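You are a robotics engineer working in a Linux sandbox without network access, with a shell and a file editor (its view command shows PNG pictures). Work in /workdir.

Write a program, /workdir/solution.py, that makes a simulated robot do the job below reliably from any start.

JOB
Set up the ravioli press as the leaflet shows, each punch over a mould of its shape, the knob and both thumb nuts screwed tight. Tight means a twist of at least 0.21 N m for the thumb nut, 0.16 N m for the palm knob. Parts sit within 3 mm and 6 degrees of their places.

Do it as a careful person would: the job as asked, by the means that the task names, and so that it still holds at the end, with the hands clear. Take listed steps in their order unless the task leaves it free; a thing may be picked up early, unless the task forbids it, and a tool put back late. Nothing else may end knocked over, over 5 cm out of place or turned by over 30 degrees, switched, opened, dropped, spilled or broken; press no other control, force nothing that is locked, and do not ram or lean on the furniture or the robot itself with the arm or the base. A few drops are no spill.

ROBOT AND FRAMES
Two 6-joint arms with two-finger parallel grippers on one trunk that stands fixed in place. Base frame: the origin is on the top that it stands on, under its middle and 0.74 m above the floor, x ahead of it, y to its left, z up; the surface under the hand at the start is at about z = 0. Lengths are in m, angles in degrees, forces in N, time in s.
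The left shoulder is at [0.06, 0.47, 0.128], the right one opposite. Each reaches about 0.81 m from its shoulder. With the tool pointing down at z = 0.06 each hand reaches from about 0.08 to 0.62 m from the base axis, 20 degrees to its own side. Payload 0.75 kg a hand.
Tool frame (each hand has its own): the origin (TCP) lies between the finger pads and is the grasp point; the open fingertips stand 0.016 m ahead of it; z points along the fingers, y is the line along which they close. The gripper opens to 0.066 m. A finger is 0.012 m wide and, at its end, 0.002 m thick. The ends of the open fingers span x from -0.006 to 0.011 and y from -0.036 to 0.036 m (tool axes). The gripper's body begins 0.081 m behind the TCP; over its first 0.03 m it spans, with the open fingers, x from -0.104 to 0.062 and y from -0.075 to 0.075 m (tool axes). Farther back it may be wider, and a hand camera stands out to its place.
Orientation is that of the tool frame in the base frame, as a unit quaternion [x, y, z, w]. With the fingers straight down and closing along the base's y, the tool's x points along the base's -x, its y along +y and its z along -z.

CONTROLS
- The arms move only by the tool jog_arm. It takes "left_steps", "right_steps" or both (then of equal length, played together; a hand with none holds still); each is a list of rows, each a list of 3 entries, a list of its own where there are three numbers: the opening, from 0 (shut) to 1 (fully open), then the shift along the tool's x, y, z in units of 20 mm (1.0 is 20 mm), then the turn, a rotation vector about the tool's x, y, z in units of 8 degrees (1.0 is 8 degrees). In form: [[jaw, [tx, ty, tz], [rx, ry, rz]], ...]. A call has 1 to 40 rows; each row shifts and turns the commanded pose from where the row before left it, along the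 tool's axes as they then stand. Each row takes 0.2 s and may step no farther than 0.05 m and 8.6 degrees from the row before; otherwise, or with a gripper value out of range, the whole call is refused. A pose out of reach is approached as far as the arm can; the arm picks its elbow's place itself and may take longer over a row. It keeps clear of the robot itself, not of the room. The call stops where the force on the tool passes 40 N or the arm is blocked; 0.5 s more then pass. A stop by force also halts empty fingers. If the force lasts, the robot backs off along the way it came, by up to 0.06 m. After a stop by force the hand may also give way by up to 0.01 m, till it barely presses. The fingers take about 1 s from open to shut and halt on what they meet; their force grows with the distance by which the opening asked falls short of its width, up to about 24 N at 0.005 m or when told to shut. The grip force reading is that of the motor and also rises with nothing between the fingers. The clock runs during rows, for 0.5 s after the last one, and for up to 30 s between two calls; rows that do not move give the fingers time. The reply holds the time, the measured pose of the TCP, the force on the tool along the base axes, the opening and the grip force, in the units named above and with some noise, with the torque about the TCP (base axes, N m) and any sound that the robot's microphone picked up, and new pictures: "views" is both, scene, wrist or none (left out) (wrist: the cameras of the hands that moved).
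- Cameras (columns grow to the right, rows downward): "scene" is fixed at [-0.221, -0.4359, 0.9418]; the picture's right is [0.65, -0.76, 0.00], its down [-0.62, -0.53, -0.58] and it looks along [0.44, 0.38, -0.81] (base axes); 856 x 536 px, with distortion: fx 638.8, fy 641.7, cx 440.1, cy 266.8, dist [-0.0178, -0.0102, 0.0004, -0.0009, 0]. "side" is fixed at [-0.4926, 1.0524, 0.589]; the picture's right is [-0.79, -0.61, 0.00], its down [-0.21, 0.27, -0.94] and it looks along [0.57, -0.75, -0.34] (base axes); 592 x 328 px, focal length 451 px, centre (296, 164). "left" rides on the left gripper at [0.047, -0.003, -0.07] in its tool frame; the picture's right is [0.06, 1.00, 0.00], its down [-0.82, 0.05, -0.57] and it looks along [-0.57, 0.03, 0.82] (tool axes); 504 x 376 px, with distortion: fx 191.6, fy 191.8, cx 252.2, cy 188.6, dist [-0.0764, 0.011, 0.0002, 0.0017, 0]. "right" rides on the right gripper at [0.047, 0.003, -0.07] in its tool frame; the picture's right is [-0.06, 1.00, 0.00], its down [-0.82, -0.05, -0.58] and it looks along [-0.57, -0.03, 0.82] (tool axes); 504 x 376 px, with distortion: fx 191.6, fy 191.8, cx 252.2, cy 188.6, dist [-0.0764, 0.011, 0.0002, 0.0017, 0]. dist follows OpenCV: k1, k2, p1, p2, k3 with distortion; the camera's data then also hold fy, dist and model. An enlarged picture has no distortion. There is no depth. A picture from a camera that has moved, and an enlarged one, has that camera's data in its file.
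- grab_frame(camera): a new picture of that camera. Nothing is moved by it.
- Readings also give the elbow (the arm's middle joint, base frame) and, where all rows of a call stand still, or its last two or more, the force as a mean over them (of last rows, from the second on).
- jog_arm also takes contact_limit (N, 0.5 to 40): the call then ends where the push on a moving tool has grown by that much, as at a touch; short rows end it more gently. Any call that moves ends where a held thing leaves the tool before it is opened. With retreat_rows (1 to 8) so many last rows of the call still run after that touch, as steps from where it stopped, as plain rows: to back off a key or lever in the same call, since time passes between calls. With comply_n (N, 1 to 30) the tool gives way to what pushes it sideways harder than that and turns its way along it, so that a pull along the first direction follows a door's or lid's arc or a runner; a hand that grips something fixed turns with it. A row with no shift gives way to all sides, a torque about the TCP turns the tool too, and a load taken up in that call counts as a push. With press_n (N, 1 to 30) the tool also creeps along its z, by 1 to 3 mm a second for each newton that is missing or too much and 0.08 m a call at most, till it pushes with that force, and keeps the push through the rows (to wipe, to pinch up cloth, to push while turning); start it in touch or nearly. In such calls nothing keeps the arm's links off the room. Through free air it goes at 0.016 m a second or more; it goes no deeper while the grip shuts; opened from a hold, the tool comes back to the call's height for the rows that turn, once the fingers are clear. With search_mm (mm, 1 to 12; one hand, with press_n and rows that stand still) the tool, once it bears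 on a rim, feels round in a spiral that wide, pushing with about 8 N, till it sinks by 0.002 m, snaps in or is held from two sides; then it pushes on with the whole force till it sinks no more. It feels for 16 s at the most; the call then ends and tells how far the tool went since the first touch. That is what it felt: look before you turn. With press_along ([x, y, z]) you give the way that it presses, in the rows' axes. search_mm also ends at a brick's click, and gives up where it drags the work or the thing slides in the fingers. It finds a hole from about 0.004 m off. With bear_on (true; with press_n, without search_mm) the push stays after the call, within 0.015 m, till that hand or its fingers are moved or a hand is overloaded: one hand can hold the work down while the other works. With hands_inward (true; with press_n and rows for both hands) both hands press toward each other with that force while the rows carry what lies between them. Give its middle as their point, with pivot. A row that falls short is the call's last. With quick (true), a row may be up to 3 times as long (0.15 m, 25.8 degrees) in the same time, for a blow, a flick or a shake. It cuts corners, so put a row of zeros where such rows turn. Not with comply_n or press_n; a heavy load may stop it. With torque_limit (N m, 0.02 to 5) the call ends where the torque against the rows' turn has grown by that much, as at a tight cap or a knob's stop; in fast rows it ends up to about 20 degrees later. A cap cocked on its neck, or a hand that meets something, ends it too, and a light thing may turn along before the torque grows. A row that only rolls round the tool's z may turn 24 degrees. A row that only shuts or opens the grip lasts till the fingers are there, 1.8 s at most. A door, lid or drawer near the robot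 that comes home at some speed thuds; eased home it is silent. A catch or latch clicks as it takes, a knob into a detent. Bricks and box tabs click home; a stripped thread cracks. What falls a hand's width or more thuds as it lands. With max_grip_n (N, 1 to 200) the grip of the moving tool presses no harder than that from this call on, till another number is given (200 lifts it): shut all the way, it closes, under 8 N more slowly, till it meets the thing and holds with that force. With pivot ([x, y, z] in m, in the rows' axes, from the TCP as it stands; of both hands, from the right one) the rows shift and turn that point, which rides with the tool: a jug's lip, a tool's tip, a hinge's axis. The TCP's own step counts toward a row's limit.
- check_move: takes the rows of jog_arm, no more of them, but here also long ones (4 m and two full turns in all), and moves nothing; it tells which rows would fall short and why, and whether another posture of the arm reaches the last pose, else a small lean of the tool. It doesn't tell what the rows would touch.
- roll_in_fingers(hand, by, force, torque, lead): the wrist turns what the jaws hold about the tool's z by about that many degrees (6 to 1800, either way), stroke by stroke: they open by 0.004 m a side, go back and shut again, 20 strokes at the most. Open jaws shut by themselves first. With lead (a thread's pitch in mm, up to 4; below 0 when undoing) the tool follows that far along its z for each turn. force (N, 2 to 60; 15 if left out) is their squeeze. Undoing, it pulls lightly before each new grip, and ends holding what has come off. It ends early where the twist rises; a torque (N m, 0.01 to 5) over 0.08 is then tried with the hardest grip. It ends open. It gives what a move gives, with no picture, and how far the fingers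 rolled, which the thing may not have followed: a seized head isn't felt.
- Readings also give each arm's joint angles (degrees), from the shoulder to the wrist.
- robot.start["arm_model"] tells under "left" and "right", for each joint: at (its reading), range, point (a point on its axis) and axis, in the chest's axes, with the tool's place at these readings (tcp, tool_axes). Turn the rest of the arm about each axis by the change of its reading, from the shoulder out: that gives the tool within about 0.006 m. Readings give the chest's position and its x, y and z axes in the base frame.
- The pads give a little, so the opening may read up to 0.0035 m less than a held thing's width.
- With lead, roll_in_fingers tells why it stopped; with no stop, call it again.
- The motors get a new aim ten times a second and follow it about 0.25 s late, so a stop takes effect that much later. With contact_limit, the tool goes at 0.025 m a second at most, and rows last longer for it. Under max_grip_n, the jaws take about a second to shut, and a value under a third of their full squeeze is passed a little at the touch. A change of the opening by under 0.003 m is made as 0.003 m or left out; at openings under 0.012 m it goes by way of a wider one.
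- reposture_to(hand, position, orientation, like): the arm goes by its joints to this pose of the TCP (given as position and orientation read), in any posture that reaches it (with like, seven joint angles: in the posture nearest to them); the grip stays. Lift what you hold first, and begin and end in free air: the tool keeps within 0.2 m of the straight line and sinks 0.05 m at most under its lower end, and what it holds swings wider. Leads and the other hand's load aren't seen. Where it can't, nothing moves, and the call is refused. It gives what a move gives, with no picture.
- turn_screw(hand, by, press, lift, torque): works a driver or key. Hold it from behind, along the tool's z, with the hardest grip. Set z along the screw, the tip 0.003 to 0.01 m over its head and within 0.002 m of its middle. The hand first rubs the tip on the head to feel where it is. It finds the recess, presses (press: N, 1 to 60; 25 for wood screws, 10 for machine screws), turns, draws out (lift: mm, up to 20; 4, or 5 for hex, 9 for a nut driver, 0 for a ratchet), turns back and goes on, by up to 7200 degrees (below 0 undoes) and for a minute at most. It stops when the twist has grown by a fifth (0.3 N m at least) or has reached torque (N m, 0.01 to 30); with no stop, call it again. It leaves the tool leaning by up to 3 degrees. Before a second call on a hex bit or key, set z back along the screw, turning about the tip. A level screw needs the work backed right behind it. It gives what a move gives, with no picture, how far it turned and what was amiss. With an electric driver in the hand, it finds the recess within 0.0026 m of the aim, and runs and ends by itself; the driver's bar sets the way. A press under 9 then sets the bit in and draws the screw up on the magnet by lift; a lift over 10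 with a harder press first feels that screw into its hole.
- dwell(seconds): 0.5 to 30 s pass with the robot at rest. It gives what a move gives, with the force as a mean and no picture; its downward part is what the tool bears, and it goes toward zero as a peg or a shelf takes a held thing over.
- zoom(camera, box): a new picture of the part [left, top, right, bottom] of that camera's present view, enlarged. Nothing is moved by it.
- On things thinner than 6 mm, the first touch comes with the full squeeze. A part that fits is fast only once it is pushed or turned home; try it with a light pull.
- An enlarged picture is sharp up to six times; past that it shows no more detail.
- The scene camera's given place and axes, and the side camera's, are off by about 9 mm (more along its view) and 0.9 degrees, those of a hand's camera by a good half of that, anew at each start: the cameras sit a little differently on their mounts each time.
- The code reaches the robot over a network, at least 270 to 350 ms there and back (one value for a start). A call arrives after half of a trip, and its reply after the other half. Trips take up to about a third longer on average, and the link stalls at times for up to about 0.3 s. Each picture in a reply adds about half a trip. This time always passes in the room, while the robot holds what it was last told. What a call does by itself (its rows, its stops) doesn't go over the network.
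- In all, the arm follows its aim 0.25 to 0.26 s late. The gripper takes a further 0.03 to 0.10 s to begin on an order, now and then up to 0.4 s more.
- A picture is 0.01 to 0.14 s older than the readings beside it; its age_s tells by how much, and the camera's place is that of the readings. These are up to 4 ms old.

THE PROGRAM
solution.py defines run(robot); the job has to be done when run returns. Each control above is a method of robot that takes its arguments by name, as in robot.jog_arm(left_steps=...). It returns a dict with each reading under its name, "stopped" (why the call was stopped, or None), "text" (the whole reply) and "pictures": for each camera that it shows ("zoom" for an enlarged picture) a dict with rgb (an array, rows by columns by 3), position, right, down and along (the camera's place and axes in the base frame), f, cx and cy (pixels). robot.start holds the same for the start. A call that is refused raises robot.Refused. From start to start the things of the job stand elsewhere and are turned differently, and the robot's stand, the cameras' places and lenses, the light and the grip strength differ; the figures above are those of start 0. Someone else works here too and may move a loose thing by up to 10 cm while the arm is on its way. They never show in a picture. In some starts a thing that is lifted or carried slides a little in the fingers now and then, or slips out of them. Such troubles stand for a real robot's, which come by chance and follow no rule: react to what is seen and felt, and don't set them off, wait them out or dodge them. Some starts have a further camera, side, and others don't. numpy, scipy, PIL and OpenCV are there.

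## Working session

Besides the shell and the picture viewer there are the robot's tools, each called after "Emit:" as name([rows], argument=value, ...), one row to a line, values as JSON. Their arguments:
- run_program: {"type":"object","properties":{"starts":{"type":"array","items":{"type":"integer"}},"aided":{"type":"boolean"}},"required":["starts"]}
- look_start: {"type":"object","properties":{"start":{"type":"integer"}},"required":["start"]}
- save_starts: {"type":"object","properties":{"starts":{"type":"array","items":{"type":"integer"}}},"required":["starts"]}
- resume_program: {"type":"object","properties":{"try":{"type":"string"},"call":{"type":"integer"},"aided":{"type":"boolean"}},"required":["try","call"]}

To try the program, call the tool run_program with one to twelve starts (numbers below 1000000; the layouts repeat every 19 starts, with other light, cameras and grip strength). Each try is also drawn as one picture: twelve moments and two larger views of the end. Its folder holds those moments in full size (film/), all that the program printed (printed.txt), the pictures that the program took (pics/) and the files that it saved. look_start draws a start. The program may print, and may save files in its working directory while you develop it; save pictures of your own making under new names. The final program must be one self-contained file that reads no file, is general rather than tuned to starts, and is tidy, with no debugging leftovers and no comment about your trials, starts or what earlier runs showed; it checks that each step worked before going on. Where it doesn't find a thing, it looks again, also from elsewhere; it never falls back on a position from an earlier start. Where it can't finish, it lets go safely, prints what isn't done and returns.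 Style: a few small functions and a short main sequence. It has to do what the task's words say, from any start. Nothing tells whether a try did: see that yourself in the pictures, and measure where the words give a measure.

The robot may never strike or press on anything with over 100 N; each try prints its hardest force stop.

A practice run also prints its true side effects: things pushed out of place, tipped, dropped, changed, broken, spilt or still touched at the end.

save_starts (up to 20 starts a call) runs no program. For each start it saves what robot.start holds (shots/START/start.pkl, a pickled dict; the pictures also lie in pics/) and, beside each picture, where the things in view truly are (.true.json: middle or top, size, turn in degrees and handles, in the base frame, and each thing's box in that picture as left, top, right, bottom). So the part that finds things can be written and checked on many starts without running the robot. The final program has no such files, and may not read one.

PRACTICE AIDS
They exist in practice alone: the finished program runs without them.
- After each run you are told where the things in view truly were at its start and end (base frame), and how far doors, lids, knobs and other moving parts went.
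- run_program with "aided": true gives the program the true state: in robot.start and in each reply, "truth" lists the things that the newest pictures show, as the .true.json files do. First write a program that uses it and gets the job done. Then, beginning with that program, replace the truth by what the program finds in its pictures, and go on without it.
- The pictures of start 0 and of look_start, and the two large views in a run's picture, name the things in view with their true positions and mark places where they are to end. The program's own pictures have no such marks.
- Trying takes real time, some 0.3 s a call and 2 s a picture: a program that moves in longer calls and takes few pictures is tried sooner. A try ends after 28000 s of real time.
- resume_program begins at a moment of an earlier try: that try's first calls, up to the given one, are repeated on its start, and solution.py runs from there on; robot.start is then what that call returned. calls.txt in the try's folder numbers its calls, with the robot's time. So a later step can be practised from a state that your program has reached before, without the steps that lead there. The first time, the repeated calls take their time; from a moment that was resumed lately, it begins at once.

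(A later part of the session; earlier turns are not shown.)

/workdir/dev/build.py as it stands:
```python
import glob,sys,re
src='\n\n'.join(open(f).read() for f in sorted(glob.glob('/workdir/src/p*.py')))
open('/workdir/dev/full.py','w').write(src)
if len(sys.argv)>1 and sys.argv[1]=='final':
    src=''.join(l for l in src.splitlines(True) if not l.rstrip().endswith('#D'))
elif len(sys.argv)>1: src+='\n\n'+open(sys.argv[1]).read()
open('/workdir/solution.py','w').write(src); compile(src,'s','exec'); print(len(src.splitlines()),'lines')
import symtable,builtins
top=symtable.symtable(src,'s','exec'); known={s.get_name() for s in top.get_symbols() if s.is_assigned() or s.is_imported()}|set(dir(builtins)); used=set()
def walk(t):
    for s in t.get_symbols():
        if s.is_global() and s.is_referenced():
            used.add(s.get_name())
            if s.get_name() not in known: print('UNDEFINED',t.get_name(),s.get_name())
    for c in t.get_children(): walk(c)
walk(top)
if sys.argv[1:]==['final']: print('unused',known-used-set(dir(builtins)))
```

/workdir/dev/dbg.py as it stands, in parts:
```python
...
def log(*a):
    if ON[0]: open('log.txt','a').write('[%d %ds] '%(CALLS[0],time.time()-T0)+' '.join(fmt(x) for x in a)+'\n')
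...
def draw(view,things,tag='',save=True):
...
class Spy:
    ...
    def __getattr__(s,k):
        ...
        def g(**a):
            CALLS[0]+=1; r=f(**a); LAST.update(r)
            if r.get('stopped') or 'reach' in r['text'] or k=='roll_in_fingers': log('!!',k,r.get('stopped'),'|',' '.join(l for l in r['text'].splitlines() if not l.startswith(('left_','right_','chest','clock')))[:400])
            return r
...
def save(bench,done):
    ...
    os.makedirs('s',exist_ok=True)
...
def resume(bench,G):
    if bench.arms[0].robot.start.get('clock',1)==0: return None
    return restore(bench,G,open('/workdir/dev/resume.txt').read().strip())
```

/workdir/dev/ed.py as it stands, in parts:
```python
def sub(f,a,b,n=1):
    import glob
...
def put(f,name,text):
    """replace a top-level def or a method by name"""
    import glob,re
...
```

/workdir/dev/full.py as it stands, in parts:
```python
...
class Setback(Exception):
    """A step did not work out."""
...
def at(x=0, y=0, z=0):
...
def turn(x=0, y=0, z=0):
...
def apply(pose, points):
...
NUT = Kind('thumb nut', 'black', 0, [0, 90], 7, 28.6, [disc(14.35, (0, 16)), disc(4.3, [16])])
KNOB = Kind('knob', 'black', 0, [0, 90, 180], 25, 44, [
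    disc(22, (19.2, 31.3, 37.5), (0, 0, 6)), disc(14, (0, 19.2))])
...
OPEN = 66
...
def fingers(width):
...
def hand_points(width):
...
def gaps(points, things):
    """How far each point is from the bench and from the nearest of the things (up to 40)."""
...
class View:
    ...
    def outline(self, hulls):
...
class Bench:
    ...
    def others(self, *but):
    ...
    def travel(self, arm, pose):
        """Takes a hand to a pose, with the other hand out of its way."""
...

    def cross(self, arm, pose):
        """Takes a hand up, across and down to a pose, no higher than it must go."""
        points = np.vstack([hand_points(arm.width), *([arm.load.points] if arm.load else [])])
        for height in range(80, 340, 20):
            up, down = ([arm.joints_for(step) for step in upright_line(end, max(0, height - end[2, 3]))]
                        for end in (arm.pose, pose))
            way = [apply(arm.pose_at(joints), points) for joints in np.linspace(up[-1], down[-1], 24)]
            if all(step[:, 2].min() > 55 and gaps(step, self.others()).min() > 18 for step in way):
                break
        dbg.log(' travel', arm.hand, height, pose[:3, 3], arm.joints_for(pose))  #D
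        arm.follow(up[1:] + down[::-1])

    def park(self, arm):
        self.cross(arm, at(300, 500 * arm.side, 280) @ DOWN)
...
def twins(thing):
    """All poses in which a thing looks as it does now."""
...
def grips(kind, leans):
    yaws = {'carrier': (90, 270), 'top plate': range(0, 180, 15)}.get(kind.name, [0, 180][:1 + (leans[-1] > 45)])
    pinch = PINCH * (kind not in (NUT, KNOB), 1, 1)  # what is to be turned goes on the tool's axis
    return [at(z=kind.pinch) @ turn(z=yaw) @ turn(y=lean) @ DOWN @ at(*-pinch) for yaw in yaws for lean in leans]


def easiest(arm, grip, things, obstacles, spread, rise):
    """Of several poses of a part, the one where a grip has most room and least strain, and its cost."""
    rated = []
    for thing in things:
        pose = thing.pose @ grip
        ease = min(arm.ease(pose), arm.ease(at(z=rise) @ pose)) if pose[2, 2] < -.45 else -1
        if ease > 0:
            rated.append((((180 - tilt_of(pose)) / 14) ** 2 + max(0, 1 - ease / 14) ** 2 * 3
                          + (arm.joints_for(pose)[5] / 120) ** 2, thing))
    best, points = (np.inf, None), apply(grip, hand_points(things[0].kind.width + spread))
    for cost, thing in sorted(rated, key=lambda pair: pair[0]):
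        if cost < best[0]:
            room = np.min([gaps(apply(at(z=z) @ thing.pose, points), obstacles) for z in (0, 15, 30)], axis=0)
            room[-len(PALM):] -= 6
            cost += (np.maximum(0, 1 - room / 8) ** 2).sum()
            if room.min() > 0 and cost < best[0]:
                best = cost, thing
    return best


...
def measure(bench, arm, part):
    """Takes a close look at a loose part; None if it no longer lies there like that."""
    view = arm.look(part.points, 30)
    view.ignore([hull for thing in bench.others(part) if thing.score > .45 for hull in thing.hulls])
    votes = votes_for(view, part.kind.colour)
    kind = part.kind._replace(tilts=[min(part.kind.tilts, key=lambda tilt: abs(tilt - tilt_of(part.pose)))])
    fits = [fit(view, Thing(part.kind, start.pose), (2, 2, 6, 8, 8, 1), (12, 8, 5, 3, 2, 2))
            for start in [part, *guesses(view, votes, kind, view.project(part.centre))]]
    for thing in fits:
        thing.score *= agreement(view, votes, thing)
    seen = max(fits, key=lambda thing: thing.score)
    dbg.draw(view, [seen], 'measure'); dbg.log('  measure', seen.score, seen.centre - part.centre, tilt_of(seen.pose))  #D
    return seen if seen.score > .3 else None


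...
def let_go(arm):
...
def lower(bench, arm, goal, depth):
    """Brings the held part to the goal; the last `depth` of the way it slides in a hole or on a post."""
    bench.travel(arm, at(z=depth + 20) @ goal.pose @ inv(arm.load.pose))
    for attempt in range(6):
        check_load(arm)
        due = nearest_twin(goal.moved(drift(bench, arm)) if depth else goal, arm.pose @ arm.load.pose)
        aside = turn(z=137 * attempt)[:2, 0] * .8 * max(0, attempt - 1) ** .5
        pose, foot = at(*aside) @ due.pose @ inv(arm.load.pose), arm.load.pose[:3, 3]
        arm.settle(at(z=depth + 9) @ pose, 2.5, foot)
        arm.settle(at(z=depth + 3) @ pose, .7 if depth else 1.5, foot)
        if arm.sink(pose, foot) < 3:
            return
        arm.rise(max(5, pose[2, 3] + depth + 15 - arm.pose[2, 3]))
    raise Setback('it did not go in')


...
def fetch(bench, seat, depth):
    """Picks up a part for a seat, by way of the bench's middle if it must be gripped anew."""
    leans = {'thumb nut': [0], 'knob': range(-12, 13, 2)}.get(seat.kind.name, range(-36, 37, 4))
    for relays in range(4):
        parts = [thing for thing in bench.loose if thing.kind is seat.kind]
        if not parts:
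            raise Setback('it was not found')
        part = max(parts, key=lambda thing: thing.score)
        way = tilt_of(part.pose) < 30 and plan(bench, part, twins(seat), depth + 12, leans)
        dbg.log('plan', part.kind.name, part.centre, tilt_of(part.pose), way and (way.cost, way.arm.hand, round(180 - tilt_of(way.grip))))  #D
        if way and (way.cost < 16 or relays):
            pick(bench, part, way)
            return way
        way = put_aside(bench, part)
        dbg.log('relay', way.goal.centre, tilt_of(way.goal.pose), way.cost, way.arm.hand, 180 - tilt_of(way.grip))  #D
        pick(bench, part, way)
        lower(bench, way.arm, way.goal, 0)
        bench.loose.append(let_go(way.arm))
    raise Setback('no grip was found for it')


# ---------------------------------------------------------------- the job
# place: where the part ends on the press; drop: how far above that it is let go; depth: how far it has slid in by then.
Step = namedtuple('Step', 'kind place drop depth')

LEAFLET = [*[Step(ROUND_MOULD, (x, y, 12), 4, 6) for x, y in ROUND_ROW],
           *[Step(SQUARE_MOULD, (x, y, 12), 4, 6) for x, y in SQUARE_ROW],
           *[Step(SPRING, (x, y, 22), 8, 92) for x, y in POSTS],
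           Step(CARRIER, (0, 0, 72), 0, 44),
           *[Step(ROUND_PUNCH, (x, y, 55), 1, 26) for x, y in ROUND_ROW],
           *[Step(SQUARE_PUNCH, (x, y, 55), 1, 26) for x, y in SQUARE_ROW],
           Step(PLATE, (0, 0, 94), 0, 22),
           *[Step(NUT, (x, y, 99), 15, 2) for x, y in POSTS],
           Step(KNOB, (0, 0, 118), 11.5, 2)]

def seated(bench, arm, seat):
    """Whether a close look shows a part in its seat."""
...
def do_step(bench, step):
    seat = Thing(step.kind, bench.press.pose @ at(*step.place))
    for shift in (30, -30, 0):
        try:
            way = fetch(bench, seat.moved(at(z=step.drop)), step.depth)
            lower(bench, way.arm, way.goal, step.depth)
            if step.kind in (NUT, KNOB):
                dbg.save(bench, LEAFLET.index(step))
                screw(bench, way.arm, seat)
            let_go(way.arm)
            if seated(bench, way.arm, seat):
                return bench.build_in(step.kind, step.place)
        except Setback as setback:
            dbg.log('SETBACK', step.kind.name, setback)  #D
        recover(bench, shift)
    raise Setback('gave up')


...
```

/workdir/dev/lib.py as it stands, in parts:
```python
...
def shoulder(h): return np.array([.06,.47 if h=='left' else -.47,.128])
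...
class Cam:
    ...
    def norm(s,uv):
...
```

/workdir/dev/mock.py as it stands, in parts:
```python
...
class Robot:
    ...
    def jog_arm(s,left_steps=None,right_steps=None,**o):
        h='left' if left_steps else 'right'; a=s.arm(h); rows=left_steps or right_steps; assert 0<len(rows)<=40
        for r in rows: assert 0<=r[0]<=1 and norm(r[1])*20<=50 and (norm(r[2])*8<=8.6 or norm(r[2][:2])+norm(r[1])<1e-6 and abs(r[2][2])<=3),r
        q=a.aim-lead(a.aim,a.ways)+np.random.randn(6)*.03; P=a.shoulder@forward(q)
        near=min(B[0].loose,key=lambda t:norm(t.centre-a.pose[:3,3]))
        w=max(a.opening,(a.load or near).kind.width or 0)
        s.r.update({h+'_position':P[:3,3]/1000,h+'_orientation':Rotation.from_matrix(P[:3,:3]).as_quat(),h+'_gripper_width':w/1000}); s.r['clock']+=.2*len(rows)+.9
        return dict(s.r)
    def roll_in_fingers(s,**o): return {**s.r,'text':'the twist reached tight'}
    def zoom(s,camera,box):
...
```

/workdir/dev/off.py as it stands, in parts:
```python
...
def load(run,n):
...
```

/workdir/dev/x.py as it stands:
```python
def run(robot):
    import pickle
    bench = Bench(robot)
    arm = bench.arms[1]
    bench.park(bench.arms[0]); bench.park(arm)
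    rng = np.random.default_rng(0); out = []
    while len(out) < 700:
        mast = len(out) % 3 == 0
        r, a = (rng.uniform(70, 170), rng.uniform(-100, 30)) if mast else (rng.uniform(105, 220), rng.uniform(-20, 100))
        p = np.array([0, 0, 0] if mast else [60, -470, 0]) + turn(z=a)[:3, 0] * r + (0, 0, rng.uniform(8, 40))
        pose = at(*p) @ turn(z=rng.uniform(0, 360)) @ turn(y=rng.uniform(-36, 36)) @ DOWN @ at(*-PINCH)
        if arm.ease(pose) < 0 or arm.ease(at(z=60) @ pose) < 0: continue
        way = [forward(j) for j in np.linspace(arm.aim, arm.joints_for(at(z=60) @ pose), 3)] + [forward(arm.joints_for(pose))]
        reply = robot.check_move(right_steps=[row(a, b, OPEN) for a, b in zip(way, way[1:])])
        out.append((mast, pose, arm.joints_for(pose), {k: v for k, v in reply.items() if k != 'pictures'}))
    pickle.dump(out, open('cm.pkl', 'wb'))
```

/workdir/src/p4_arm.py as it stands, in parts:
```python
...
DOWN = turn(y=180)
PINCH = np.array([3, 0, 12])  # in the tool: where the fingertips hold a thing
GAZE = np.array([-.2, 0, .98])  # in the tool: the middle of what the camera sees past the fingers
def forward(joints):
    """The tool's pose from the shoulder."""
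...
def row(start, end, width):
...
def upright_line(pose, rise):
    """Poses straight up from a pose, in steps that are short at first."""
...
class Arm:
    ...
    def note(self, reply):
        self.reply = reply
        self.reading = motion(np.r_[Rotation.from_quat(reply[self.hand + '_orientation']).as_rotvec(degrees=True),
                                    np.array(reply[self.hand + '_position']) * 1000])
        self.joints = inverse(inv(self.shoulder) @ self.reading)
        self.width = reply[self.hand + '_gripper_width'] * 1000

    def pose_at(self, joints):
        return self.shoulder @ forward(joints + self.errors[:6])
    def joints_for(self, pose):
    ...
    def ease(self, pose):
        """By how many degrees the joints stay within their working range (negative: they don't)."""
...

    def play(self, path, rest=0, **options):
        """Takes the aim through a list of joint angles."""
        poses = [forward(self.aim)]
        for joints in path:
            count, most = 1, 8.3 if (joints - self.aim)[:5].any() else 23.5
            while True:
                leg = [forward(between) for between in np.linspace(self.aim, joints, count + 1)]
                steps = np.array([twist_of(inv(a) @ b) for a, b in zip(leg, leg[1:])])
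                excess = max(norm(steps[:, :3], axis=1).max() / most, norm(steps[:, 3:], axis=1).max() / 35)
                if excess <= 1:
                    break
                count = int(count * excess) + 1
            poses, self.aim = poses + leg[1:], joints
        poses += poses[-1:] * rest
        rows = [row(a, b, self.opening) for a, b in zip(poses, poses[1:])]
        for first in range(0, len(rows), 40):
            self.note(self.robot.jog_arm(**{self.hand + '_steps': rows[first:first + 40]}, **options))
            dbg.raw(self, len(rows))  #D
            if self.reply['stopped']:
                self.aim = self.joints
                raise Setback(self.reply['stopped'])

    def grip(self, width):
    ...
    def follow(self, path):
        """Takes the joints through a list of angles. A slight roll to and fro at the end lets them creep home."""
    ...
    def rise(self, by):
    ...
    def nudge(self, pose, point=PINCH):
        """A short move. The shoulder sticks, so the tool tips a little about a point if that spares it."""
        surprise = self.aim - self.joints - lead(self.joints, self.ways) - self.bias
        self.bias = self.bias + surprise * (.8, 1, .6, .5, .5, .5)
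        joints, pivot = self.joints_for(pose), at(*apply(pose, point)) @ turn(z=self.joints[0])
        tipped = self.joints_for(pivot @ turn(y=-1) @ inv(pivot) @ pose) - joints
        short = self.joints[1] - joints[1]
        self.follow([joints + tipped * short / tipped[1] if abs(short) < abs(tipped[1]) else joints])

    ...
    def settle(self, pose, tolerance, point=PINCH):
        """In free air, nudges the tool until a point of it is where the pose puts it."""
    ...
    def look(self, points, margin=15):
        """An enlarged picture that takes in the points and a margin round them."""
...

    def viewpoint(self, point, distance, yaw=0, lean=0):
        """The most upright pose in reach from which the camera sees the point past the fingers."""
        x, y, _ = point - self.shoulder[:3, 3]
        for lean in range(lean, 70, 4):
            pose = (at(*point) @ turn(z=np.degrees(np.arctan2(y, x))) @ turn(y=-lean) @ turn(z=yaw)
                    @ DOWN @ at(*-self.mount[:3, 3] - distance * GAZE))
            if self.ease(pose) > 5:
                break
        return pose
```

```bash
cd /workdir; cp -r src /tmp/src_bak1; cat > /tmp/e1.py <<'EOF'
import sys; sys.path.insert(0,'/workdir/dev')
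from ed import *
put(3,'ignore','''
    def ignore(self, hulls, but=()):
        margin = np.ones((2 * round(self.focal / 80) + 1,) * 2)
        spared = cv2.dilate(self.outline(but), margin, iterations=2)
        self.blind = np.maximum(self.blind, cv2.dilate(self.outline(hulls), margin) - spared)
''')
sub(6,"if thing.score > .45 for hull in thing.hulls])","if thing.score > .45 for hull in thing.hulls], part.hulls)")
sub(4,'''    def play(self, path''','''    def allows(self, pose):
        """Whether the robot lets the hand come this near to the arm's own foot, and a little nearer."""
        inward = (self.shoulder - pose)[:2, 3]
        if norm(inward) > 270:
            return True
        way = [*np.linspace(self.aim, self.joints_for(at(z=80) @ pose), 4),
               self.joints_for(at(*6 * inward / norm(inward)) @ pose)]
        rows = [row(forward(a), forward(b), OPEN) for a, b in zip(way, way[1:])]
        return 'every row is in reach' in self.robot.check_move(**{self.hand + '_steps': rows})['text']

    def play(self, path''')
sub(4,'''            if self.reply['stopped']:
                self.aim = self.joints
                raise Setback(self.reply['stopped'])
''','''            if self.reply['stopped'] or 'is now the measured one' in self.reply['text']:
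                self.aim, self.ways, self.bias = self.joints, np.zeros(6), np.zeros(6)
                raise Setback(self.reply['stopped'] or 'the arm fell short')
''')
put(4,'roll','''
    def roll(self, by, rows=1, **options):
        self.play(np.linspace(self.aim, self.aim + (0, 0, 0, 0, 0, by), rows + 1)[1:], **options)
''')
sub(4,"self.bias = self.bias + surprise * (.8, 1, .6, .5, .5, .5)","self.bias = np.clip(self.bias + surprise * (.8, 1, .6, .5, .5, .5), -4, 4)")
put(4,'viewpoint','''
    def upright(self, point, in_tool, yaw=0, lean=0):
        """The most upright pose in reach that brings a point of the tool to a point in the room."""
        x, y, _ = point - self.shoulder[:3, 3]
        for lean in range(lean, 70):
            pose = (at(*point) @ turn(z=np.degrees(np.arctan2(y, x))) @ turn(y=-lean) @ turn(z=yaw)
                    @ DOWN @ inv(at(*in_tool)))
            if self.ease(pose) > 5:
                break
        return pose

    def viewpoint(self, point, distance, yaw=0, lean=0):
        """A pose from which the camera sees the point past the fingers."""
        return self.upright(point, self.mount[:3, 3] + distance * GAZE, yaw, lean)
''')
sub(4,'''        self.width = reply[self.hand + '_gripper_width'] * 1000
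''','''        self.width = reply[self.hand + '_gripper_width'] * 1000
        self.torque = -self.reading[:3, 2] @ reply[self.hand + '_wrist_torque']
''')
put(5,'cross','''
    def cross(self, arm, pose):
        """Takes a hand up, across and down to a pose, no higher than it must go."""
        points = np.vstack([hand_points(arm.width), *([arm.load.points] if arm.load else [])])
        for height in np.arange(np.clip(pose[2, 3], 90, 220), 340, 15):
            up, down = ([arm.joints_for(step) for step in upright_line(end, max(0, height - end[2, 3]))]
                        for end in (arm.pose, pose))
            way = [apply(arm.pose_at(joints), points) for joints in np.linspace(up[-1], down[-1], 24)]
            if all(step[:, 2].min() > 55 and gaps(step, self.others()).min() > 24 for step in way):
                break
        dbg.log(' travel', arm.hand, height, pose[:3, 3], arm.joints_for(pose))  #D
        arm.follow(up[1:] + down[::-1])
''')
put(5,'view','''
    def nearer(self, point):
        return self.arms[int(point[1] < 0)]

    def view(self, point, distance, margin, yaw=0):
        """A picture of what lies round a point."""
        arm = self.nearer(point)
        self.travel(arm, arm.viewpoint(point, distance, yaw))
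        return arm.look([point], margin)
''')
sub(6,"if room.min() > 0 and cost < best[0]:","if room.min() > 0 and cost < best[0] and arm.allows(thing.pose @ grip):")
sub(6,'''    pinch = PINCH * (kind not in (NUT, KNOB), 1, 1)  # what is to be turned goes on the tool's axis
''','')
sub(6,"at(*-pinch)","at(*-PINCH)")
sub(6,'''    leans = {'thumb nut': [0], 'knob': range(-12, 13, 2)}.get(seat.kind.name, range(-36, 37, 4))
''','')
sub(6,"twins(seat), depth + 12, leans)","twins(seat), depth + 28, range(-36, 37, 4))")
sub(6,"at(z=depth + 20) @ goal.pose","at(z=depth + 27) @ goal.pose")
sub(6,'''        arm.settle(at(z=depth + 9) @ pose, 2.5, foot)
''','''        if arm.ease(at(z=depth + 9) @ pose) < -1:
            raise Setback('it has swung too far in the fingers')
        arm.settle(at(z=depth + 9) @ pose, 2.5, foot)
''')
sub(7,"Step = namedtuple('Step', 'kind place drop depth')","Step = namedtuple('Step', 'kind place drop depth tight', defaults=[0])")
sub(7,"(x, y, 99), 15, 2)","(x, y, 99), 9, 8, .21)")
sub(7,"(0, 0, 118), 11.5, 2)","(0, 0, 118), 7, 7, .16)")
sub(7,"(x, y, 55), 1, 26)","(x, y, 56), 1, 25)",0)
put(7,'screw','''
def run_down(arm):
    """One long stroke. Tells whether it met resistance."""
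    try:
        arm.roll(300, 40, torque_limit=.12)
    except Setback:
        dbg.log('STOP', arm.joints[5], arm.torque, arm.width, arm.pose[:3, 3])  #D
        return True
    dbg.log('STROKE', arm.joints[5], arm.torque, arm.width, arm.pose[:3, 3])  #D
    return False


def draw_up(arm, tight):
    """A short stroke in small steps. Tells whether it reached the twist, over and above the wrist's friction."""
    for _ in range(25):
        arm.roll(2)
        dbg.log('DRAW', arm.joints[5], arm.aim[5], arm.torque, arm.width, arm.pose[:3, 3])  #D
        if arm.torque > tight + .13:
            return True
    return False


def screw(bench, seat, tight):
    """Turns a nut or the knob down its thread, stroke by stroke, until it is tight."""
    arm = bench.nearer(seat.centre)
    start = arm.upright(apply(seat.pose, (0, 0, max(20, seat.kind.pinch + 2))), (0, 0, 0), 150)
    bench.travel(arm, at(z=45) @ start)
    arm.settle(at(z=35) @ start, 2)
    snug = done = False
    for _ in range(18):
        arm.settle(start, 1, (0, 0, 0))
        dbg.draw(arm.look(seat.points, 25), [], 'roll')  #D
        arm.grip(0)
        snug, done = (False, draw_up(arm, tight)) if snug else (run_down(arm), False)
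        arm.grip(seat.kind.width + 14)
        if done:
            arm.opening = OPEN
            arm.rise(40)
            return arm
        arm.roll(arm.joints_for(start)[5] - arm.aim[5])
    raise Setback('it did not come tight')
''')
sub(7,'''            if step.kind in (NUT, KNOB):
                dbg.save(bench, LEAFLET.index(step))
                screw(bench, way.arm, seat)
            let_go(way.arm)
            if seated(bench, way.arm, seat):
''','''            let_go(way.arm)
            arm = screw(bench, seat, step.tight) if step.tight else way.arm
            if seated(bench, arm, seat):
''')
sub('/workdir/dev/mock.py',"        return dict(s.r)\n","        return {**s.r,'stopped':'torque' if 'torque_limit' in o and np.random.rand()<.3 else None,h+'_wrist_torque':[0,0,np.random.rand()*.4]}\n    def check_move(s,**o): return {'text':'every row is in reach'}\n")
sub('/workdir/dev/dbg.py',"or 'reach' in r['text'] or k=='roll_in_fingers'","or k!='check_move' and any(w in r['text'] for w in ('reach','measured one','sound','heard','thud','crack'))")
EOF
python /tmp/e1.py; python dev/build.py; time python dev/mock.py runs/015_start85/s/59.pkl; echo /workdir/runs/016_start69/s/519.pkl > dev/resume.txt; sed -n 518,521p runs/016_start69/calls.txt | cut -c1-200; python - <<'EOF'
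import pickle
d=pickle.load(open('/workdir/runs/018_start83/cm.pkl','rb'))
print({x[3]['text'][:300] for x in d[:12]})
EOF
```

```text
1065 lines
518 1027.4 s jog_arm
519 1027.7 s zoom
520 1033.4 s jog_arm
521 1037.8 s jog_arm
{"right hand would fall short: row 3 (row 3: the arm would meet the robot's body; short by 0.009 m and 0.0 degrees; no clear posture reaches the last pose from here; it does with the tool turned by [-15.0, 3.0, 1.0] degrees about the base axes)", "right hand would fall short: row 3 (row 3: the arm would meet the robot's body; short by 0.023 m and 0.0 degrees; no clear posture reaches the last pose from here)", "right hand would fall short: row 2, 3 (row 2: the arm would meet the robot's body; short by 0.003 m and 2.0 degrees; no clear posture reaches the last pose from here)", "right hand would fall short: row 3 (row 3: the arm would meet the robot's body; short by 0.019 m and 0.0 degrees; no clear posture reaches the last pose from here; it does with the tool turned by [-14.0, -5.0, -2.0] degrees about the base axes)", "right hand would fall short: row 3 (row 3: the arm would meet the robot's body; short by 0.021 m and 0.0 degrees; no clear posture reaches the last pose from here; it does with the tool turned by [-6.0, -13.0, -6.0] degrees about the base axes)", "right hand would fall short: row 2, 3 (row 2: the arm would meet the robot's body; short by 0.009 m and 3.0 degrees; no clear posture reaches the last pose from here)", 'every row is in reach'}Traceback (most recent call last):
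  File "/workdir/dev/mock.py", line 31, in <module>
    F.run(Robot()); print('calls',dbg.CALLS[0],'clock',dbg.LAST['clock']); os.system('grep -E "SETBACK|relay" log.txt | cut -c1-100| head')
    ~~~~~^^^^^^^^^
  File "/workdir/dev/full.py", line 1057, in run
    find_press(bench)
    ~~~~~~~~~~^^^^^^^
  File "/workdir/dev/mock.py", line 29, in find
    def find(b): B.append(b); dbg.restore(b,vars(F),state)
                              ~~~~~~~~~~~^^^^^^^^^^^^^^^^^
  File "/workdir/dev/dbg.py", line 52, in restore
    bench.press=G['Thing'](bench.press.kind,G['calibrate'](bench.arms,bench.press).pose)
                                            ~~~~~~~~~~~~~~^^^^^^^^^^^^^^^^^^^^^^^^
  File "/workdir/dev/full.py", line 711, in calibrate
    dbg.log('cal', values[:3], misfit(values)[30:].reshape(-1, 16).std(1))  #D
                               ~~~~~~~~~~~~~~~~~~~~~~~~~~~^^^^^^^^
ValueError: cannot reshape array of size 218 into shape (16)

real	0m0.953s
user	0m1.015s
sys	0m0.050s
```

```bash
cd /workdir; sed -i 's/misfit(values)\[30:\]/misfit(values)[24:]/' src/p5*; python dev/build.py; time python dev/mock.py runs/015_start85/s/59.pkl
```

```text
1065 lines
[281 9s] relay [150. -50.  19.] 0.00 9.87 right 0.00
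[480 19s] relay [230.   0.   8.] 0.00 9.10 right 0.00
[607 22s] SETBACK knob the hand did not get to its place
[607 22s] SETBACK knob it was not found
[607 22s] SETBACK knob it was not found
not done 18 gave up
calls 607 clock 1104.099999999997
real	0m22.751s
user	0m22.519s
sys	0m0.329s
```

```bash
cd /workdir; tail -32 /tmp/mock/log.txt | cut -c1-200
```

```text
[578 21s]    settle 1 [-0.07 -0.02  0.12] [0.01 0.03 0.  ] [ 0.03  0.03 -0.02 -0.01 -0.01  0.02] [1. 1.]
[578 21s]    settle 0 [-0.07 -0.02 20.7 ] [0.01 0.03 0.  ] [ 0.03  0.03 -0.02 -0.01 -0.01  0.02] [1. 1.]
[579 21s]    settle 1 [ 0.69  0.44 -0.47] [0.02 0.05 0.16] [ 0.03  0.04  0.    0.01 -0.04  0.02] [1. 1.]
[579 21s]    settle 0 [0.69 0.44 3.53] [0.02 0.05 0.16] [ 0.03  0.04  0.    0.01 -0.04  0.02] [1. 1.]
[580 21s]    settle 1 [-0.21 -0.58  0.63] [-0.85 -0.48 -0.13] [-0.08 -0.04 -0.    0.03 -0.02  0.02] [1. 1.]
[581 21s]   grip 44.00 [ 0.05 -0.9   0.09  0.22 -0.75 -0.17]
[582 21s]  travel left 196.48 [378.32   3.23 196.48] [-55.79  47.54  31.25  -1.57  86.58   7.1 ]
[584 21s]   load 0 0.90 [-0. -0. -0.  0.  0.  0.] 44.00
[585 22s]   drift 0 0.90 [ 0.  0.  0.  0. -0.  0.]
[585 22s]    settle 0 [-0.37 -0.62 19.01] [-0.13 -0.09 -0.  ] [-0.08 -0.04 -0.    0.03 -0.02  0.02] [ 1. -1.]
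[586 22s]    settle 1 [0.22 0.24 0.04] [ 0.58  0.34 -0.03] [-0.02  0.02  0.04  0.02 -0.    0.03] [1. 1.]
[586 22s]    settle 0 [0.22 0.24 6.04] [ 0.58  0.34 -0.03] [-0.02  0.02  0.04  0.02 -0.    0.03] [1. 1.]
[587 22s]    settle 1 [-0.38  0.06 -1.01] [ 0.81  0.55 -0.06] [-0.04  0.03  0.04  0.01  0.    0.  ] [1. 1.]
[588 22s]    sink -1 0.27 [-0.35 -0.08 -0.23] [-0.05 -0.04 -0.02] 1.10
[592 22s]  travel left 190.00 [378.22   3.39 190.  ] [ -56.15   57.47   14.37   -0.54  103.4  -147.29]
[593 22s]    settle 0 [-6.78  8.68  4.7 ] [ 0.02  0.07 -0.06] [-0.04  0.03  0.04  0.01  0.    0.  ] [ 1. -1.]
[594 22s]    settle 1 [-3.63  6.08 -3.57] [ 0.06 -0.03  0.06] [ 0.01  0.09 -0.05  0.03  0.02  0.01] [ 1. -1.]
[595 22s]    settle 2 [-2.97  5.13 -3.7 ] [-0.21 -0.15  0.01] [-0.01  0.12 -0.14 -0.    0.06  0.02] [ 1. -1.]
[596 22s]    settle 3 [-4.36  5.13 -2.73] [-0.14 -0.09 -0.09] [-0.04  0.1  -0.22 -0.    0.12 -0.  ] [ 1. -1.]
[597 22s]    settle 4 [-2.21  3.45 -2.44] [-0.75 -0.47  0.06] [ 0.02  0.21 -0.31 -0.    0.16 -0.01] [ 1. -1.]
[598 22s]    settle 5 [-3.87  6.15 -3.63] [ 0.11  0.   -0.04] [-0.    0.21 -0.4   0.01  0.18  0.02] [ 1. -1.]
[599 22s]    settle 6 [-3.08  5.14 -3.  ] [-0.29 -0.14  0.05] [-0.01  0.24 -0.48 -0.02  0.19 -0.01] [ 1. -1.]
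[600 22s]    settle 7 [-3.39  3.51 -2.58] [-0.56 -0.39 -0.09] [-0.05  0.3  -0.57  0.01  0.27 -0.01] [ 1. -1.]
[601 22s]    settle 8 [-2.07  3.35 -2.07] [-0.82 -0.52  0.02] [ 0.02  0.33 -0.65  0.    0.31 -0.01] [ 1. -1.]
[602 22s]    settle 9 [-4.15  5.8  -3.47] [ 0.03  0.02 -0.  ] [-0.    0.38 -0.74  0.01  0.35 -0.01] [ 1. -1.]
[603 22s]    settle 10 [-3.19  4.84 -2.4 ] [-0.35 -0.27 -0.04] [ 0.01  0.43 -0.83  0.02  0.38 -0.  ] [ 1. -1.]
[604 22s]    settle 11 [-4.34  5.49 -4.22] [ 0.06  0.07 -0.02] [ 0.01  0.52 -0.91  0.    0.43 -0.03] [ 1. -1.]
[605 22s]    settle 12 [-3.99  6.8  -3.53] [0.2  0.12 0.05] [ 0.05  0.49 -1.    0.01  0.48 -0.01] [ 1. -1.]
[606 22s]    settle 13 [-2.8   5.   -3.53] [-0.28 -0.18  0.05] [ 0.01  0.57 -1.08  0.01  0.52 -0.02] [ 1. -1.]
[607 22s] SETBACK knob the hand did not get to its place
[607 22s] SETBACK knob it was not found
[607 22s] SETBACK knob it was not found
```

```bash
cd /workdir; cat > /tmp/e2.py <<'EOF'
import sys; sys.path.insert(0,'/workdir/dev')
from ed import *
put(7,'screw','''
def screw(bench, seat, tight):
    """Turns a nut or the knob down its thread, stroke by stroke, until it is tight."""
    arm, hold = bench.nearer(seat.centre), max(20, seat.kind.pinch + 2)
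    start, above = (arm.upright(apply(seat.pose, (0, 0, hold + z)), (0, 0, 0), 150) for z in (0, 45))
    bench.travel(arm, above)
    arm.settle(above, 2)
    snug = done = False
    for _ in range(18):
        arm.settle(start, 1, (0, 0, 0))
        dbg.draw(arm.look(seat.points, 25), [], 'roll')  #D
        arm.grip(0)
        snug, done = (False, draw_up(arm, tight)) if snug else (run_down(arm), False)
        arm.grip(seat.kind.width + 16)
        arm.roll(arm.joints_for(start)[5] - arm.aim[5])
        if done:
            arm.opening = OPEN
            arm.nudge(above)
            return arm
    raise Setback('it did not come tight')
''')
EOF
python /tmp/e2.py; python dev/build.py; time python dev/mock.py runs/015_start85/s/59.pkl
```

```text
1065 lines
[282 10s] relay [150. -50.  19.] 0.00 9.87 right 0.00
[476 18s] relay [230.   0.   8.] 0.00 9.10 right 0.00
calls 569 clock 970.699999999996
real	0m22.117s
user	0m22.017s
sys	0m0.227s
```

Emit:
resume_program(try="016_start69", call=519)

```text
start 69: the program ran to its end; ended at 1964 s after 434 calls; force stops 0; side effects: none; picture: runs/019_start69/film.png
truly, at the start (base frame, m): round mould middle [0.238, -0.005, 0.01], turned 130.0 degrees; round punch middle [0.416, -0.153, 0.019], turned -131.0 degrees; round mould middle [0.158, -0.04, 0.01], turned -175.0 degrees; round punch middle [0.489, -0.014, 0.019], turned 179.0 degrees; round mould middle [0.132, -0.252, 0.01], turned 102.0 degrees; round punch middle [0.606, -0.289, 0.019], turned 127.0 degrees; square mould middle [0.206, -0.168, 0.01], turned 176.0 degrees; square punch middle [0.317, -0.162, 0.019], turned -46.0 degrees; square mould middle [0.279, -0.296, 0.01], turned 93.0 degrees; square punch middle [0.184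, -0.405, 0.019], turned -88.0 degrees; square mould middle [0.559, -0.364, 0.01], turned -78.0 degrees; square punch middle [0.282, -0.371, 0.019], turned -24.0 degrees; punch carrier middle [0.163, 0.295, 0.011], turned 1.0 degrees; top plate middle [0.532, 0.318, 0.019], turned -171.0 degrees; coil spring middle [0.193, 0.186, 0.025], turned 158.0 degrees; coil spring middle [0.286, 0.16, 0.025], turned 123.0 degrees
truly, at the end (base frame, m): round mould middle [0.411, 0.0, 0.022], turned 100.0 degrees; round punch middle [0.411, -0.061, 0.075], turned 124.0 degrees; round mould middle [0.411, -0.062, 0.022], turned 125.0 degrees; round punch middle [0.411, 0.0, 0.075], turned -112.0 degrees; square mould middle [0.349, 0.062, 0.022], turned -180.0 degrees; square punch middle [0.349, 0.001, 0.075], turned -91.0 degrees; square mould middle [0.349, -0.063, 0.022], turned -180.0 degrees; square punch middle [0.35, -0.061, 0.075], turned -90.0 degrees; square mould middle [0.348, 0.001, 0.022], turned 0.0 degrees; square punch middle [0.35, 0.063, 0.075], turned 0.0 degrees; punch carrier middle [0.381, 0.0, 0.083], turned -90.0 degrees; top plate middle [0.38, 0.0, 0.113], turned 90.0 degrees; coil spring middle [0.38, -0.114, 0.047], turned -88.0 degrees; coil spring middle [0.379, 0.113, 0.047], turned -29.0 degrees; thumb nut middle [0.38, 0.113, 0.107], turned -87.0 degrees; thumb nut middle [0.38, -0.113, 0.107], turned -151.0 degrees
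```

```bash
cd /workdir; python dev/sm.py runs/019_start69 0 2000 'settle|travel|drift' | cut -c1-130 | awk '/DRAW/{n++; if(n>400) next} {print}' | head -170
```

```text
0 cal [375.1 -2.9 -0.1] [0.2 0.2 0.2 0.2 0.2 0.2 0.2 0.1 0.2 0.3 0.4 0.4 0.3 0.3]
519 SAVED 519 None 16
535 plan thumb nut [190.2 -264.4 7.9] 0.38 ((4.95), 'right', 0)
538 measure 0.78 [1.5 -0.1 -0.1 ] 0.93
543 grip 28.90 [0.2 -0.4 -0.3 0.0 -0.1 0.1]
546 load 92 0.91 [0.3 0.5 0.0 -0.0 -0.6 0.1] 28.90
557 sink 1.17 0 [0.7 0.2 -0.1] [0.8 -0.7 -0.0] -0.20
567 STROKE 147.00 0.04 28.50 [375.0 -116.1 116.7]
573 STROKE 147.23 0.03 28.10 [375.2 -115.3 119.3]
579 STROKE 146.66 0.06 28.10 [375.1 -115.2 118.5]
585 STROKE 146.26 0.08 28.10 [375.1 -115.9 117.7]
591 STROKE 146.89 0.05 28.10 [374.8 -116.3 119.7]
597 STROKE 146.32 0.08 28.10 [374.8 -116.2 119.2]
603 STROKE 146.91 0.04 28.10 [374.9 -116.0 118.5]
609 !! jog_arm stopped in row 11 (right hand): the torque grew by the amount asked; the commanded pose is now the measured one | r
609 STOP -87.22 -0.47 28.10 [374.4 -115.0 118.1 ]
616 DRAW -152.24 -149.05 0.22 28.10 [375.4 -115.5 120.3 ]
617 DRAW -150.37 -147.05 0.27 28.10 [375.5 -115.5 120.3]
618 DRAW -148.62 -145.05 0.33 28.10 [375.6 -115.5 120.3]
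619 DRAW -146.56 -143.05 0.41 28.10 [375.7 -115.3 120.3 ]
623 SEAT 103 thumb nut 0.84 [-0.3 0.5 -0.1 -1.0 -0.0 -0.8]
623 SAVED 623 1258.30 17
623 plan thumb nut [481.1 -87.6 7.8] 0.05 None
623 relay [230.0 -20.0 8.0] 0.00 10.86 right 0.00
625 measure 0.80 [-2.1 1.5 -0.3] 0.38
631 grip 28.90 [0.3 0.2 -0.2 0.0 0.3 1.4]
634 load 105 0.93 [-0.3 1.4 0.0 -0.7 -0.6 0.3] 28.10
639 sink -1 0.83 [-0.5 0.8 0.3] [0.7 -0.2 0.3] 7.90
643 plan thumb nut [229.5 -19.3 8.4] 0.68 ((3.92), 'left', 0)
646 measure 0.76 [-0.0 -1.3 -0.4 ] 0.49
653 grip 28.90 [0.0 -0.1 -0.3 0.2 -0.1 0.4]
656 load 107 0.70 [-0.4 -0.5 -0.0 -0.1 0.3 -0.4] 28.90
661 sink 1.34 0.32 [-0.6 -0.4 2.2] [-0.1 -0.0 -0.1] 2.40
662 sink -1 0.86 [-0.2 -0.3 0.0] [-0.2 -0.1 0.0] 1.70
672 STROKE 149.40 0.06 28.10 [375.2 109.8 118.1]
680 STROKE 149.60 0.08 28.10 [374.6 110.3 118.7]
686 STROKE 149.41 0.09 28.10 [375.2 109.8 119.3]
692 STROKE 148.94 0.06 28.10 [374.6 110.0 118.5]
698 STROKE 149.36 0.04 28.10 [374.7 110.2 117.6]
705 STROKE 149.37 0.05 28.10 [374.7 110.1 118.3]
711 STROKE 149.17 0.00 28.10 [374.6 110.0 118.6]
717 !! jog_arm stopped in row 9 (left hand): the torque grew by the amount asked; the commanded pose is now the measured one | lef
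717 STOP -96.44 -0.34 28.10 [375.9 110.2 118.6 ]
725 DRAW -149.98 -146.95 0.41 28.50 [375.4 110.7 118.5]
729 SEAT 118 thumb nut 0.71 [-0.2 -0.1 -0.2 -0.7 0.3 -0.5]
729 SAVED 729 1536.30 18
729 plan knob [230.7 85.2 18.8] 1.28 ((1.46), 'right', 12)
732 measure 0.83 [-2.2 2.5 -0.9] 0.23
740 grip 42.20 [0.0 -0.2 0.1 -0.6 0.2 -0.8]
743 load 120 0.82 [-0.2 -0.0 -0.1 0.5 -0.3 0.1 ] 42.20
752 sink 0.94 0 [0.1 0.2 1.1] [0.1 -0.0 0.2] 0.20
753 sink -1 0.24 [0.6 0.7 -0.3] [0.1 -0.1 -0.1] -0.20
772 STROKE 146.98 0.05 39.60 [375.4 -2.2 142.9]
783 !! jog_arm stopped in row 15 (right hand): the torque grew by the amount asked; the commanded pose is now the measured one | r
783 STOP -50.82 -0.03 41.40 [375.3 -2.2 148.0]
788 DRAW -150.76 -150.27 0.09 39.60 [375.6 -2.4 144.3]
789 DRAW -149.11 -148.27 0.12 39.60 [375.6 -2.6 144.3 ]
790 DRAW -146.98 -146.27 0.10 39.60 [375.7 -2.4 144.2]
791 DRAW -145.23 -144.27 0.06 39.60 [375.7 -2.4 144.2]
792 DRAW -143.13 -142.27 0.11 39.60 [375.7 -2.4 144.2]
793 DRAW -141.16 -140.27 0.11 39.60 [375.7 -2.4 144.2]
794 DRAW -138.94 -138.27 0.10 39.60 [375.7 -2.4 144.2]
795 DRAW -137.21 -136.27 0.12 39.60 [375.7 -2.4 144.1]
796 DRAW -135.17 -134.27 0.09 39.60 [375.7 -2.4 144.1]
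797 DRAW -133.10 -132.27 0.09 39.60 [375.6 -2.6 144.0 ]
798 DRAW -131.36 -130.27 0.07 39.60 [375.6 -2.6 144.0]
799 DRAW -129.06 -128.27 0.05 39.60 [375.6 -2.5 144.0]
800 DRAW -127.35 -126.27 0.11 39.60 [375.7 -2.4 144.0 ]
801 DRAW -125.05 -124.27 0.09 39.60 [375.6 -2.6 144.0]
802 DRAW -122.88 -122.27 0.09 39.60 [375.7 -2.4 144.0 ]
803 DRAW -121.28 -120.27 0.08 39.60 [375.7 -2.5 144.0]
804 DRAW -119.09 -118.27 0.05 39.60 [375.7 -2.4 143.9 ]
805 DRAW -117.01 -116.27 0.09 39.60 [375.7 -2.4 143.9]
806 DRAW -115.06 -114.27 0.08 39.60 [375.7 -2.4 143.9]
807 DRAW -113.10 -112.27 0.05 39.60 [375.7 -2.5 143.8]
808 DRAW -110.93 -110.27 0.07 39.60 [375.7 -2.4 143.8]
809 DRAW -109.31 -108.27 0.06 39.60 [375.7 -2.4 143.8 ]
810 DRAW -106.98 -106.27 0.08 39.60 [375.7 -2.5 143.8]
811 DRAW -105.13 -104.27 0.06 39.60 [375.8 -2.5 143.8]
812 DRAW -102.96 -102.27 0.07 39.60 [375.7 -2.7 143.8]
817 STROKE 146.85 0.12 40.70 [375.4 -2.3 145.6]
823 !! jog_arm stopped in row 15 (right hand): the torque grew by the amount asked; the commanded pose is now the measured one | r
823 STOP -46.13 -0.01 41.40 [375.3 -1.7 146.0]
830 DRAW -151.18 -150.18 0.11 40.70 [375.0 -3.0 145.2]
831 DRAW -149.14 -148.18 0.10 40.70 [374.9 -3.0 145.2]
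832 DRAW -146.91 -146.18 0.12 40.70 [375.0 -2.9 145.2]
833 DRAW -145.25 -144.18 0.07 40.70 [374.9 -2.9 145.3]
834 DRAW -143.28 -142.18 0.13 40.70 [375.0 -2.9 145.2]
835 DRAW -141.32 -140.18 0.09 40.70 [375.0 -2.8 145.1]
836 DRAW -139.45 -138.18 0.11 40.70 [375.0 -2.8 145.2]
837 DRAW -137.25 -136.18 0.09 40.70 [374.9 -2.9 145.1]
838 DRAW -135.31 -134.18 0.08 40.70 [375.0 -2.8 145.2]
839 DRAW -133.23 -132.18 0.10 40.70 [375.0 -2.8 145.1]
840 DRAW -131.29 -130.18 0.07 40.70 [375.0 -2.8 145.0]
841 DRAW -129.22 -128.18 0.07 40.70 [375.0 -2.7 145.0]
842 DRAW -127.01 -126.18 0.08 40.70 [375.0 -2.8 145.1]
843 DRAW -125.40 -124.18 0.03 40.70 [375.0 -2.7 145.0]
844 DRAW -123.36 -122.18 0.08 40.70 [375.0 -2.7 144.9]
845 DRAW -121.40 -120.18 0.07 40.70 [375.0 -2.7 144.9]
846 DRAW -119.32 -118.18 0.08 40.70 [375.0 -2.6 144.9]
847 DRAW -117.40 -116.18 0.07 40.70 [374.9 -2.8 144.8]
848 DRAW -115.33 -114.18 0.09 40.70 [374.9 -2.7 144.8]
849 DRAW -112.98 -112.18 0.08 40.70 [375.0 -2.6 145.0]
850 DRAW -111.30 -110.18 0.08 40.70 [375.0 -2.6 144.8]
851 DRAW -109.08 -108.18 0.08 40.70 [375.0 -2.6 144.8]
852 DRAW -107.35 -106.18 0.07 40.70 [375.0 -2.6 144.8]
853 DRAW -105.13 -104.18 0.08 40.70 [375.0 -2.6 144.8]
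854 DRAW -103.12 -102.18 0.03 40.70 [375.0 -2.4 145.2]
871 STROKE 147.12 0.15 38.90 [375.5 -2.9 137.3]
877 STROKE 146.35 0.12 40.70 [375.4 -2.6 141.2]
889 !! jog_arm stopped in row 12 (right hand): the torque grew by the amount asked; the commanded pose is now the measured one | r
889 STOP -71.69 -0.07 41.10 [375.5 -3.2 143.1]
894 DRAW -151.10 -150.27 0.08 41.10 [375.2 -3.0 142.4]
895 DRAW -149.43 -148.27 0.12 41.10 [375.2 -2.9 142.5]
896 DRAW -147.42 -146.27 0.10 41.10 [375.3 -2.9 142.4]
897 DRAW -145.54 -144.27 0.16 41.10 [375.2 -2.9 142.4]
898 DRAW -143.55 -142.27 0.13 41.10 [375.2 -2.9 142.4]
899 DRAW -141.58 -140.27 0.13 41.10 [375.2 -2.9 142.4]
900 DRAW -139.59 -138.27 0.11 41.10 [375.2 -2.9 142.4]
901 DRAW -137.65 -136.27 0.13 41.10 [375.2 -2.9 142.3]
902 DRAW -135.57 -134.27 0.14 41.10 [375.2 -2.9 142.3]
903 DRAW -133.72 -132.27 0.14 41.10 [375.2 -2.8 142.2]
904 DRAW -131.63 -130.27 0.12 41.10 [375.2 -2.8 142.2]
905 DRAW -129.50 -128.27 0.14 41.10 [375.3 -2.8 142.1]
906 DRAW -127.42 -126.27 0.13 41.10 [375.2 -2.8 142.1]
907 DRAW -125.68 -124.27 0.07 41.10 [375.2 -2.8 142.1]
908 DRAW -123.50 -122.27 0.09 41.10 [375.2 -2.8 142.1]
909 DRAW -121.32 -120.27 0.11 41.10 [375.2 -2.8 142.1]
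910 DRAW -119.51 -118.27 0.11 41.10 [375.2 -2.8 142.1]
911 DRAW -117.39 -116.27 0.08 41.10 [375.2 -2.8 142.1]
912 DRAW -115.35 -114.27 0.10 41.10 [375.3 -2.7 142.0]
913 DRAW -113.60 -112.27 0.06 41.10 [375.2 -2.5 141.8]
914 DRAW -111.31 -110.27 0.10 41.10 [375.1 -2.6 141.8]
915 DRAW -109.35 -108.27 0.09 41.10 [375.1 -2.6 141.8]
916 DRAW -107.48 -106.27 0.06 41.10 [375.1 -2.6 141.8]
917 DRAW -105.53 -104.27 0.07 41.10 [375.2 -2.5 141.8 ]
918 DRAW -103.16 -102.27 0.04 41.10 [375.1 -2.6 141.8]
926 STROKE 146.64 0.16 40.70 [375.3 -2.4 139.7]
937 !! jog_arm stopped in row 32 (right hand): the torque grew by the amount asked; the commanded pose is now the measured one | r
937 STOP 76.63 -0.25 41.40 [375.0 -2.8 140.7 ]
948 DRAW -151.53 -149.36 0.27 42.20 [375.1 -3.1 147.1]
949 DRAW -149.74 -147.36 0.33 42.20 [375.0 -3.2 147.0]
953 SEAT 135 knob 0.90 [-0.5 -0.0 0.3 -0.4 0.1 -0.8]
953 SAVED 953 1962.90 19
```

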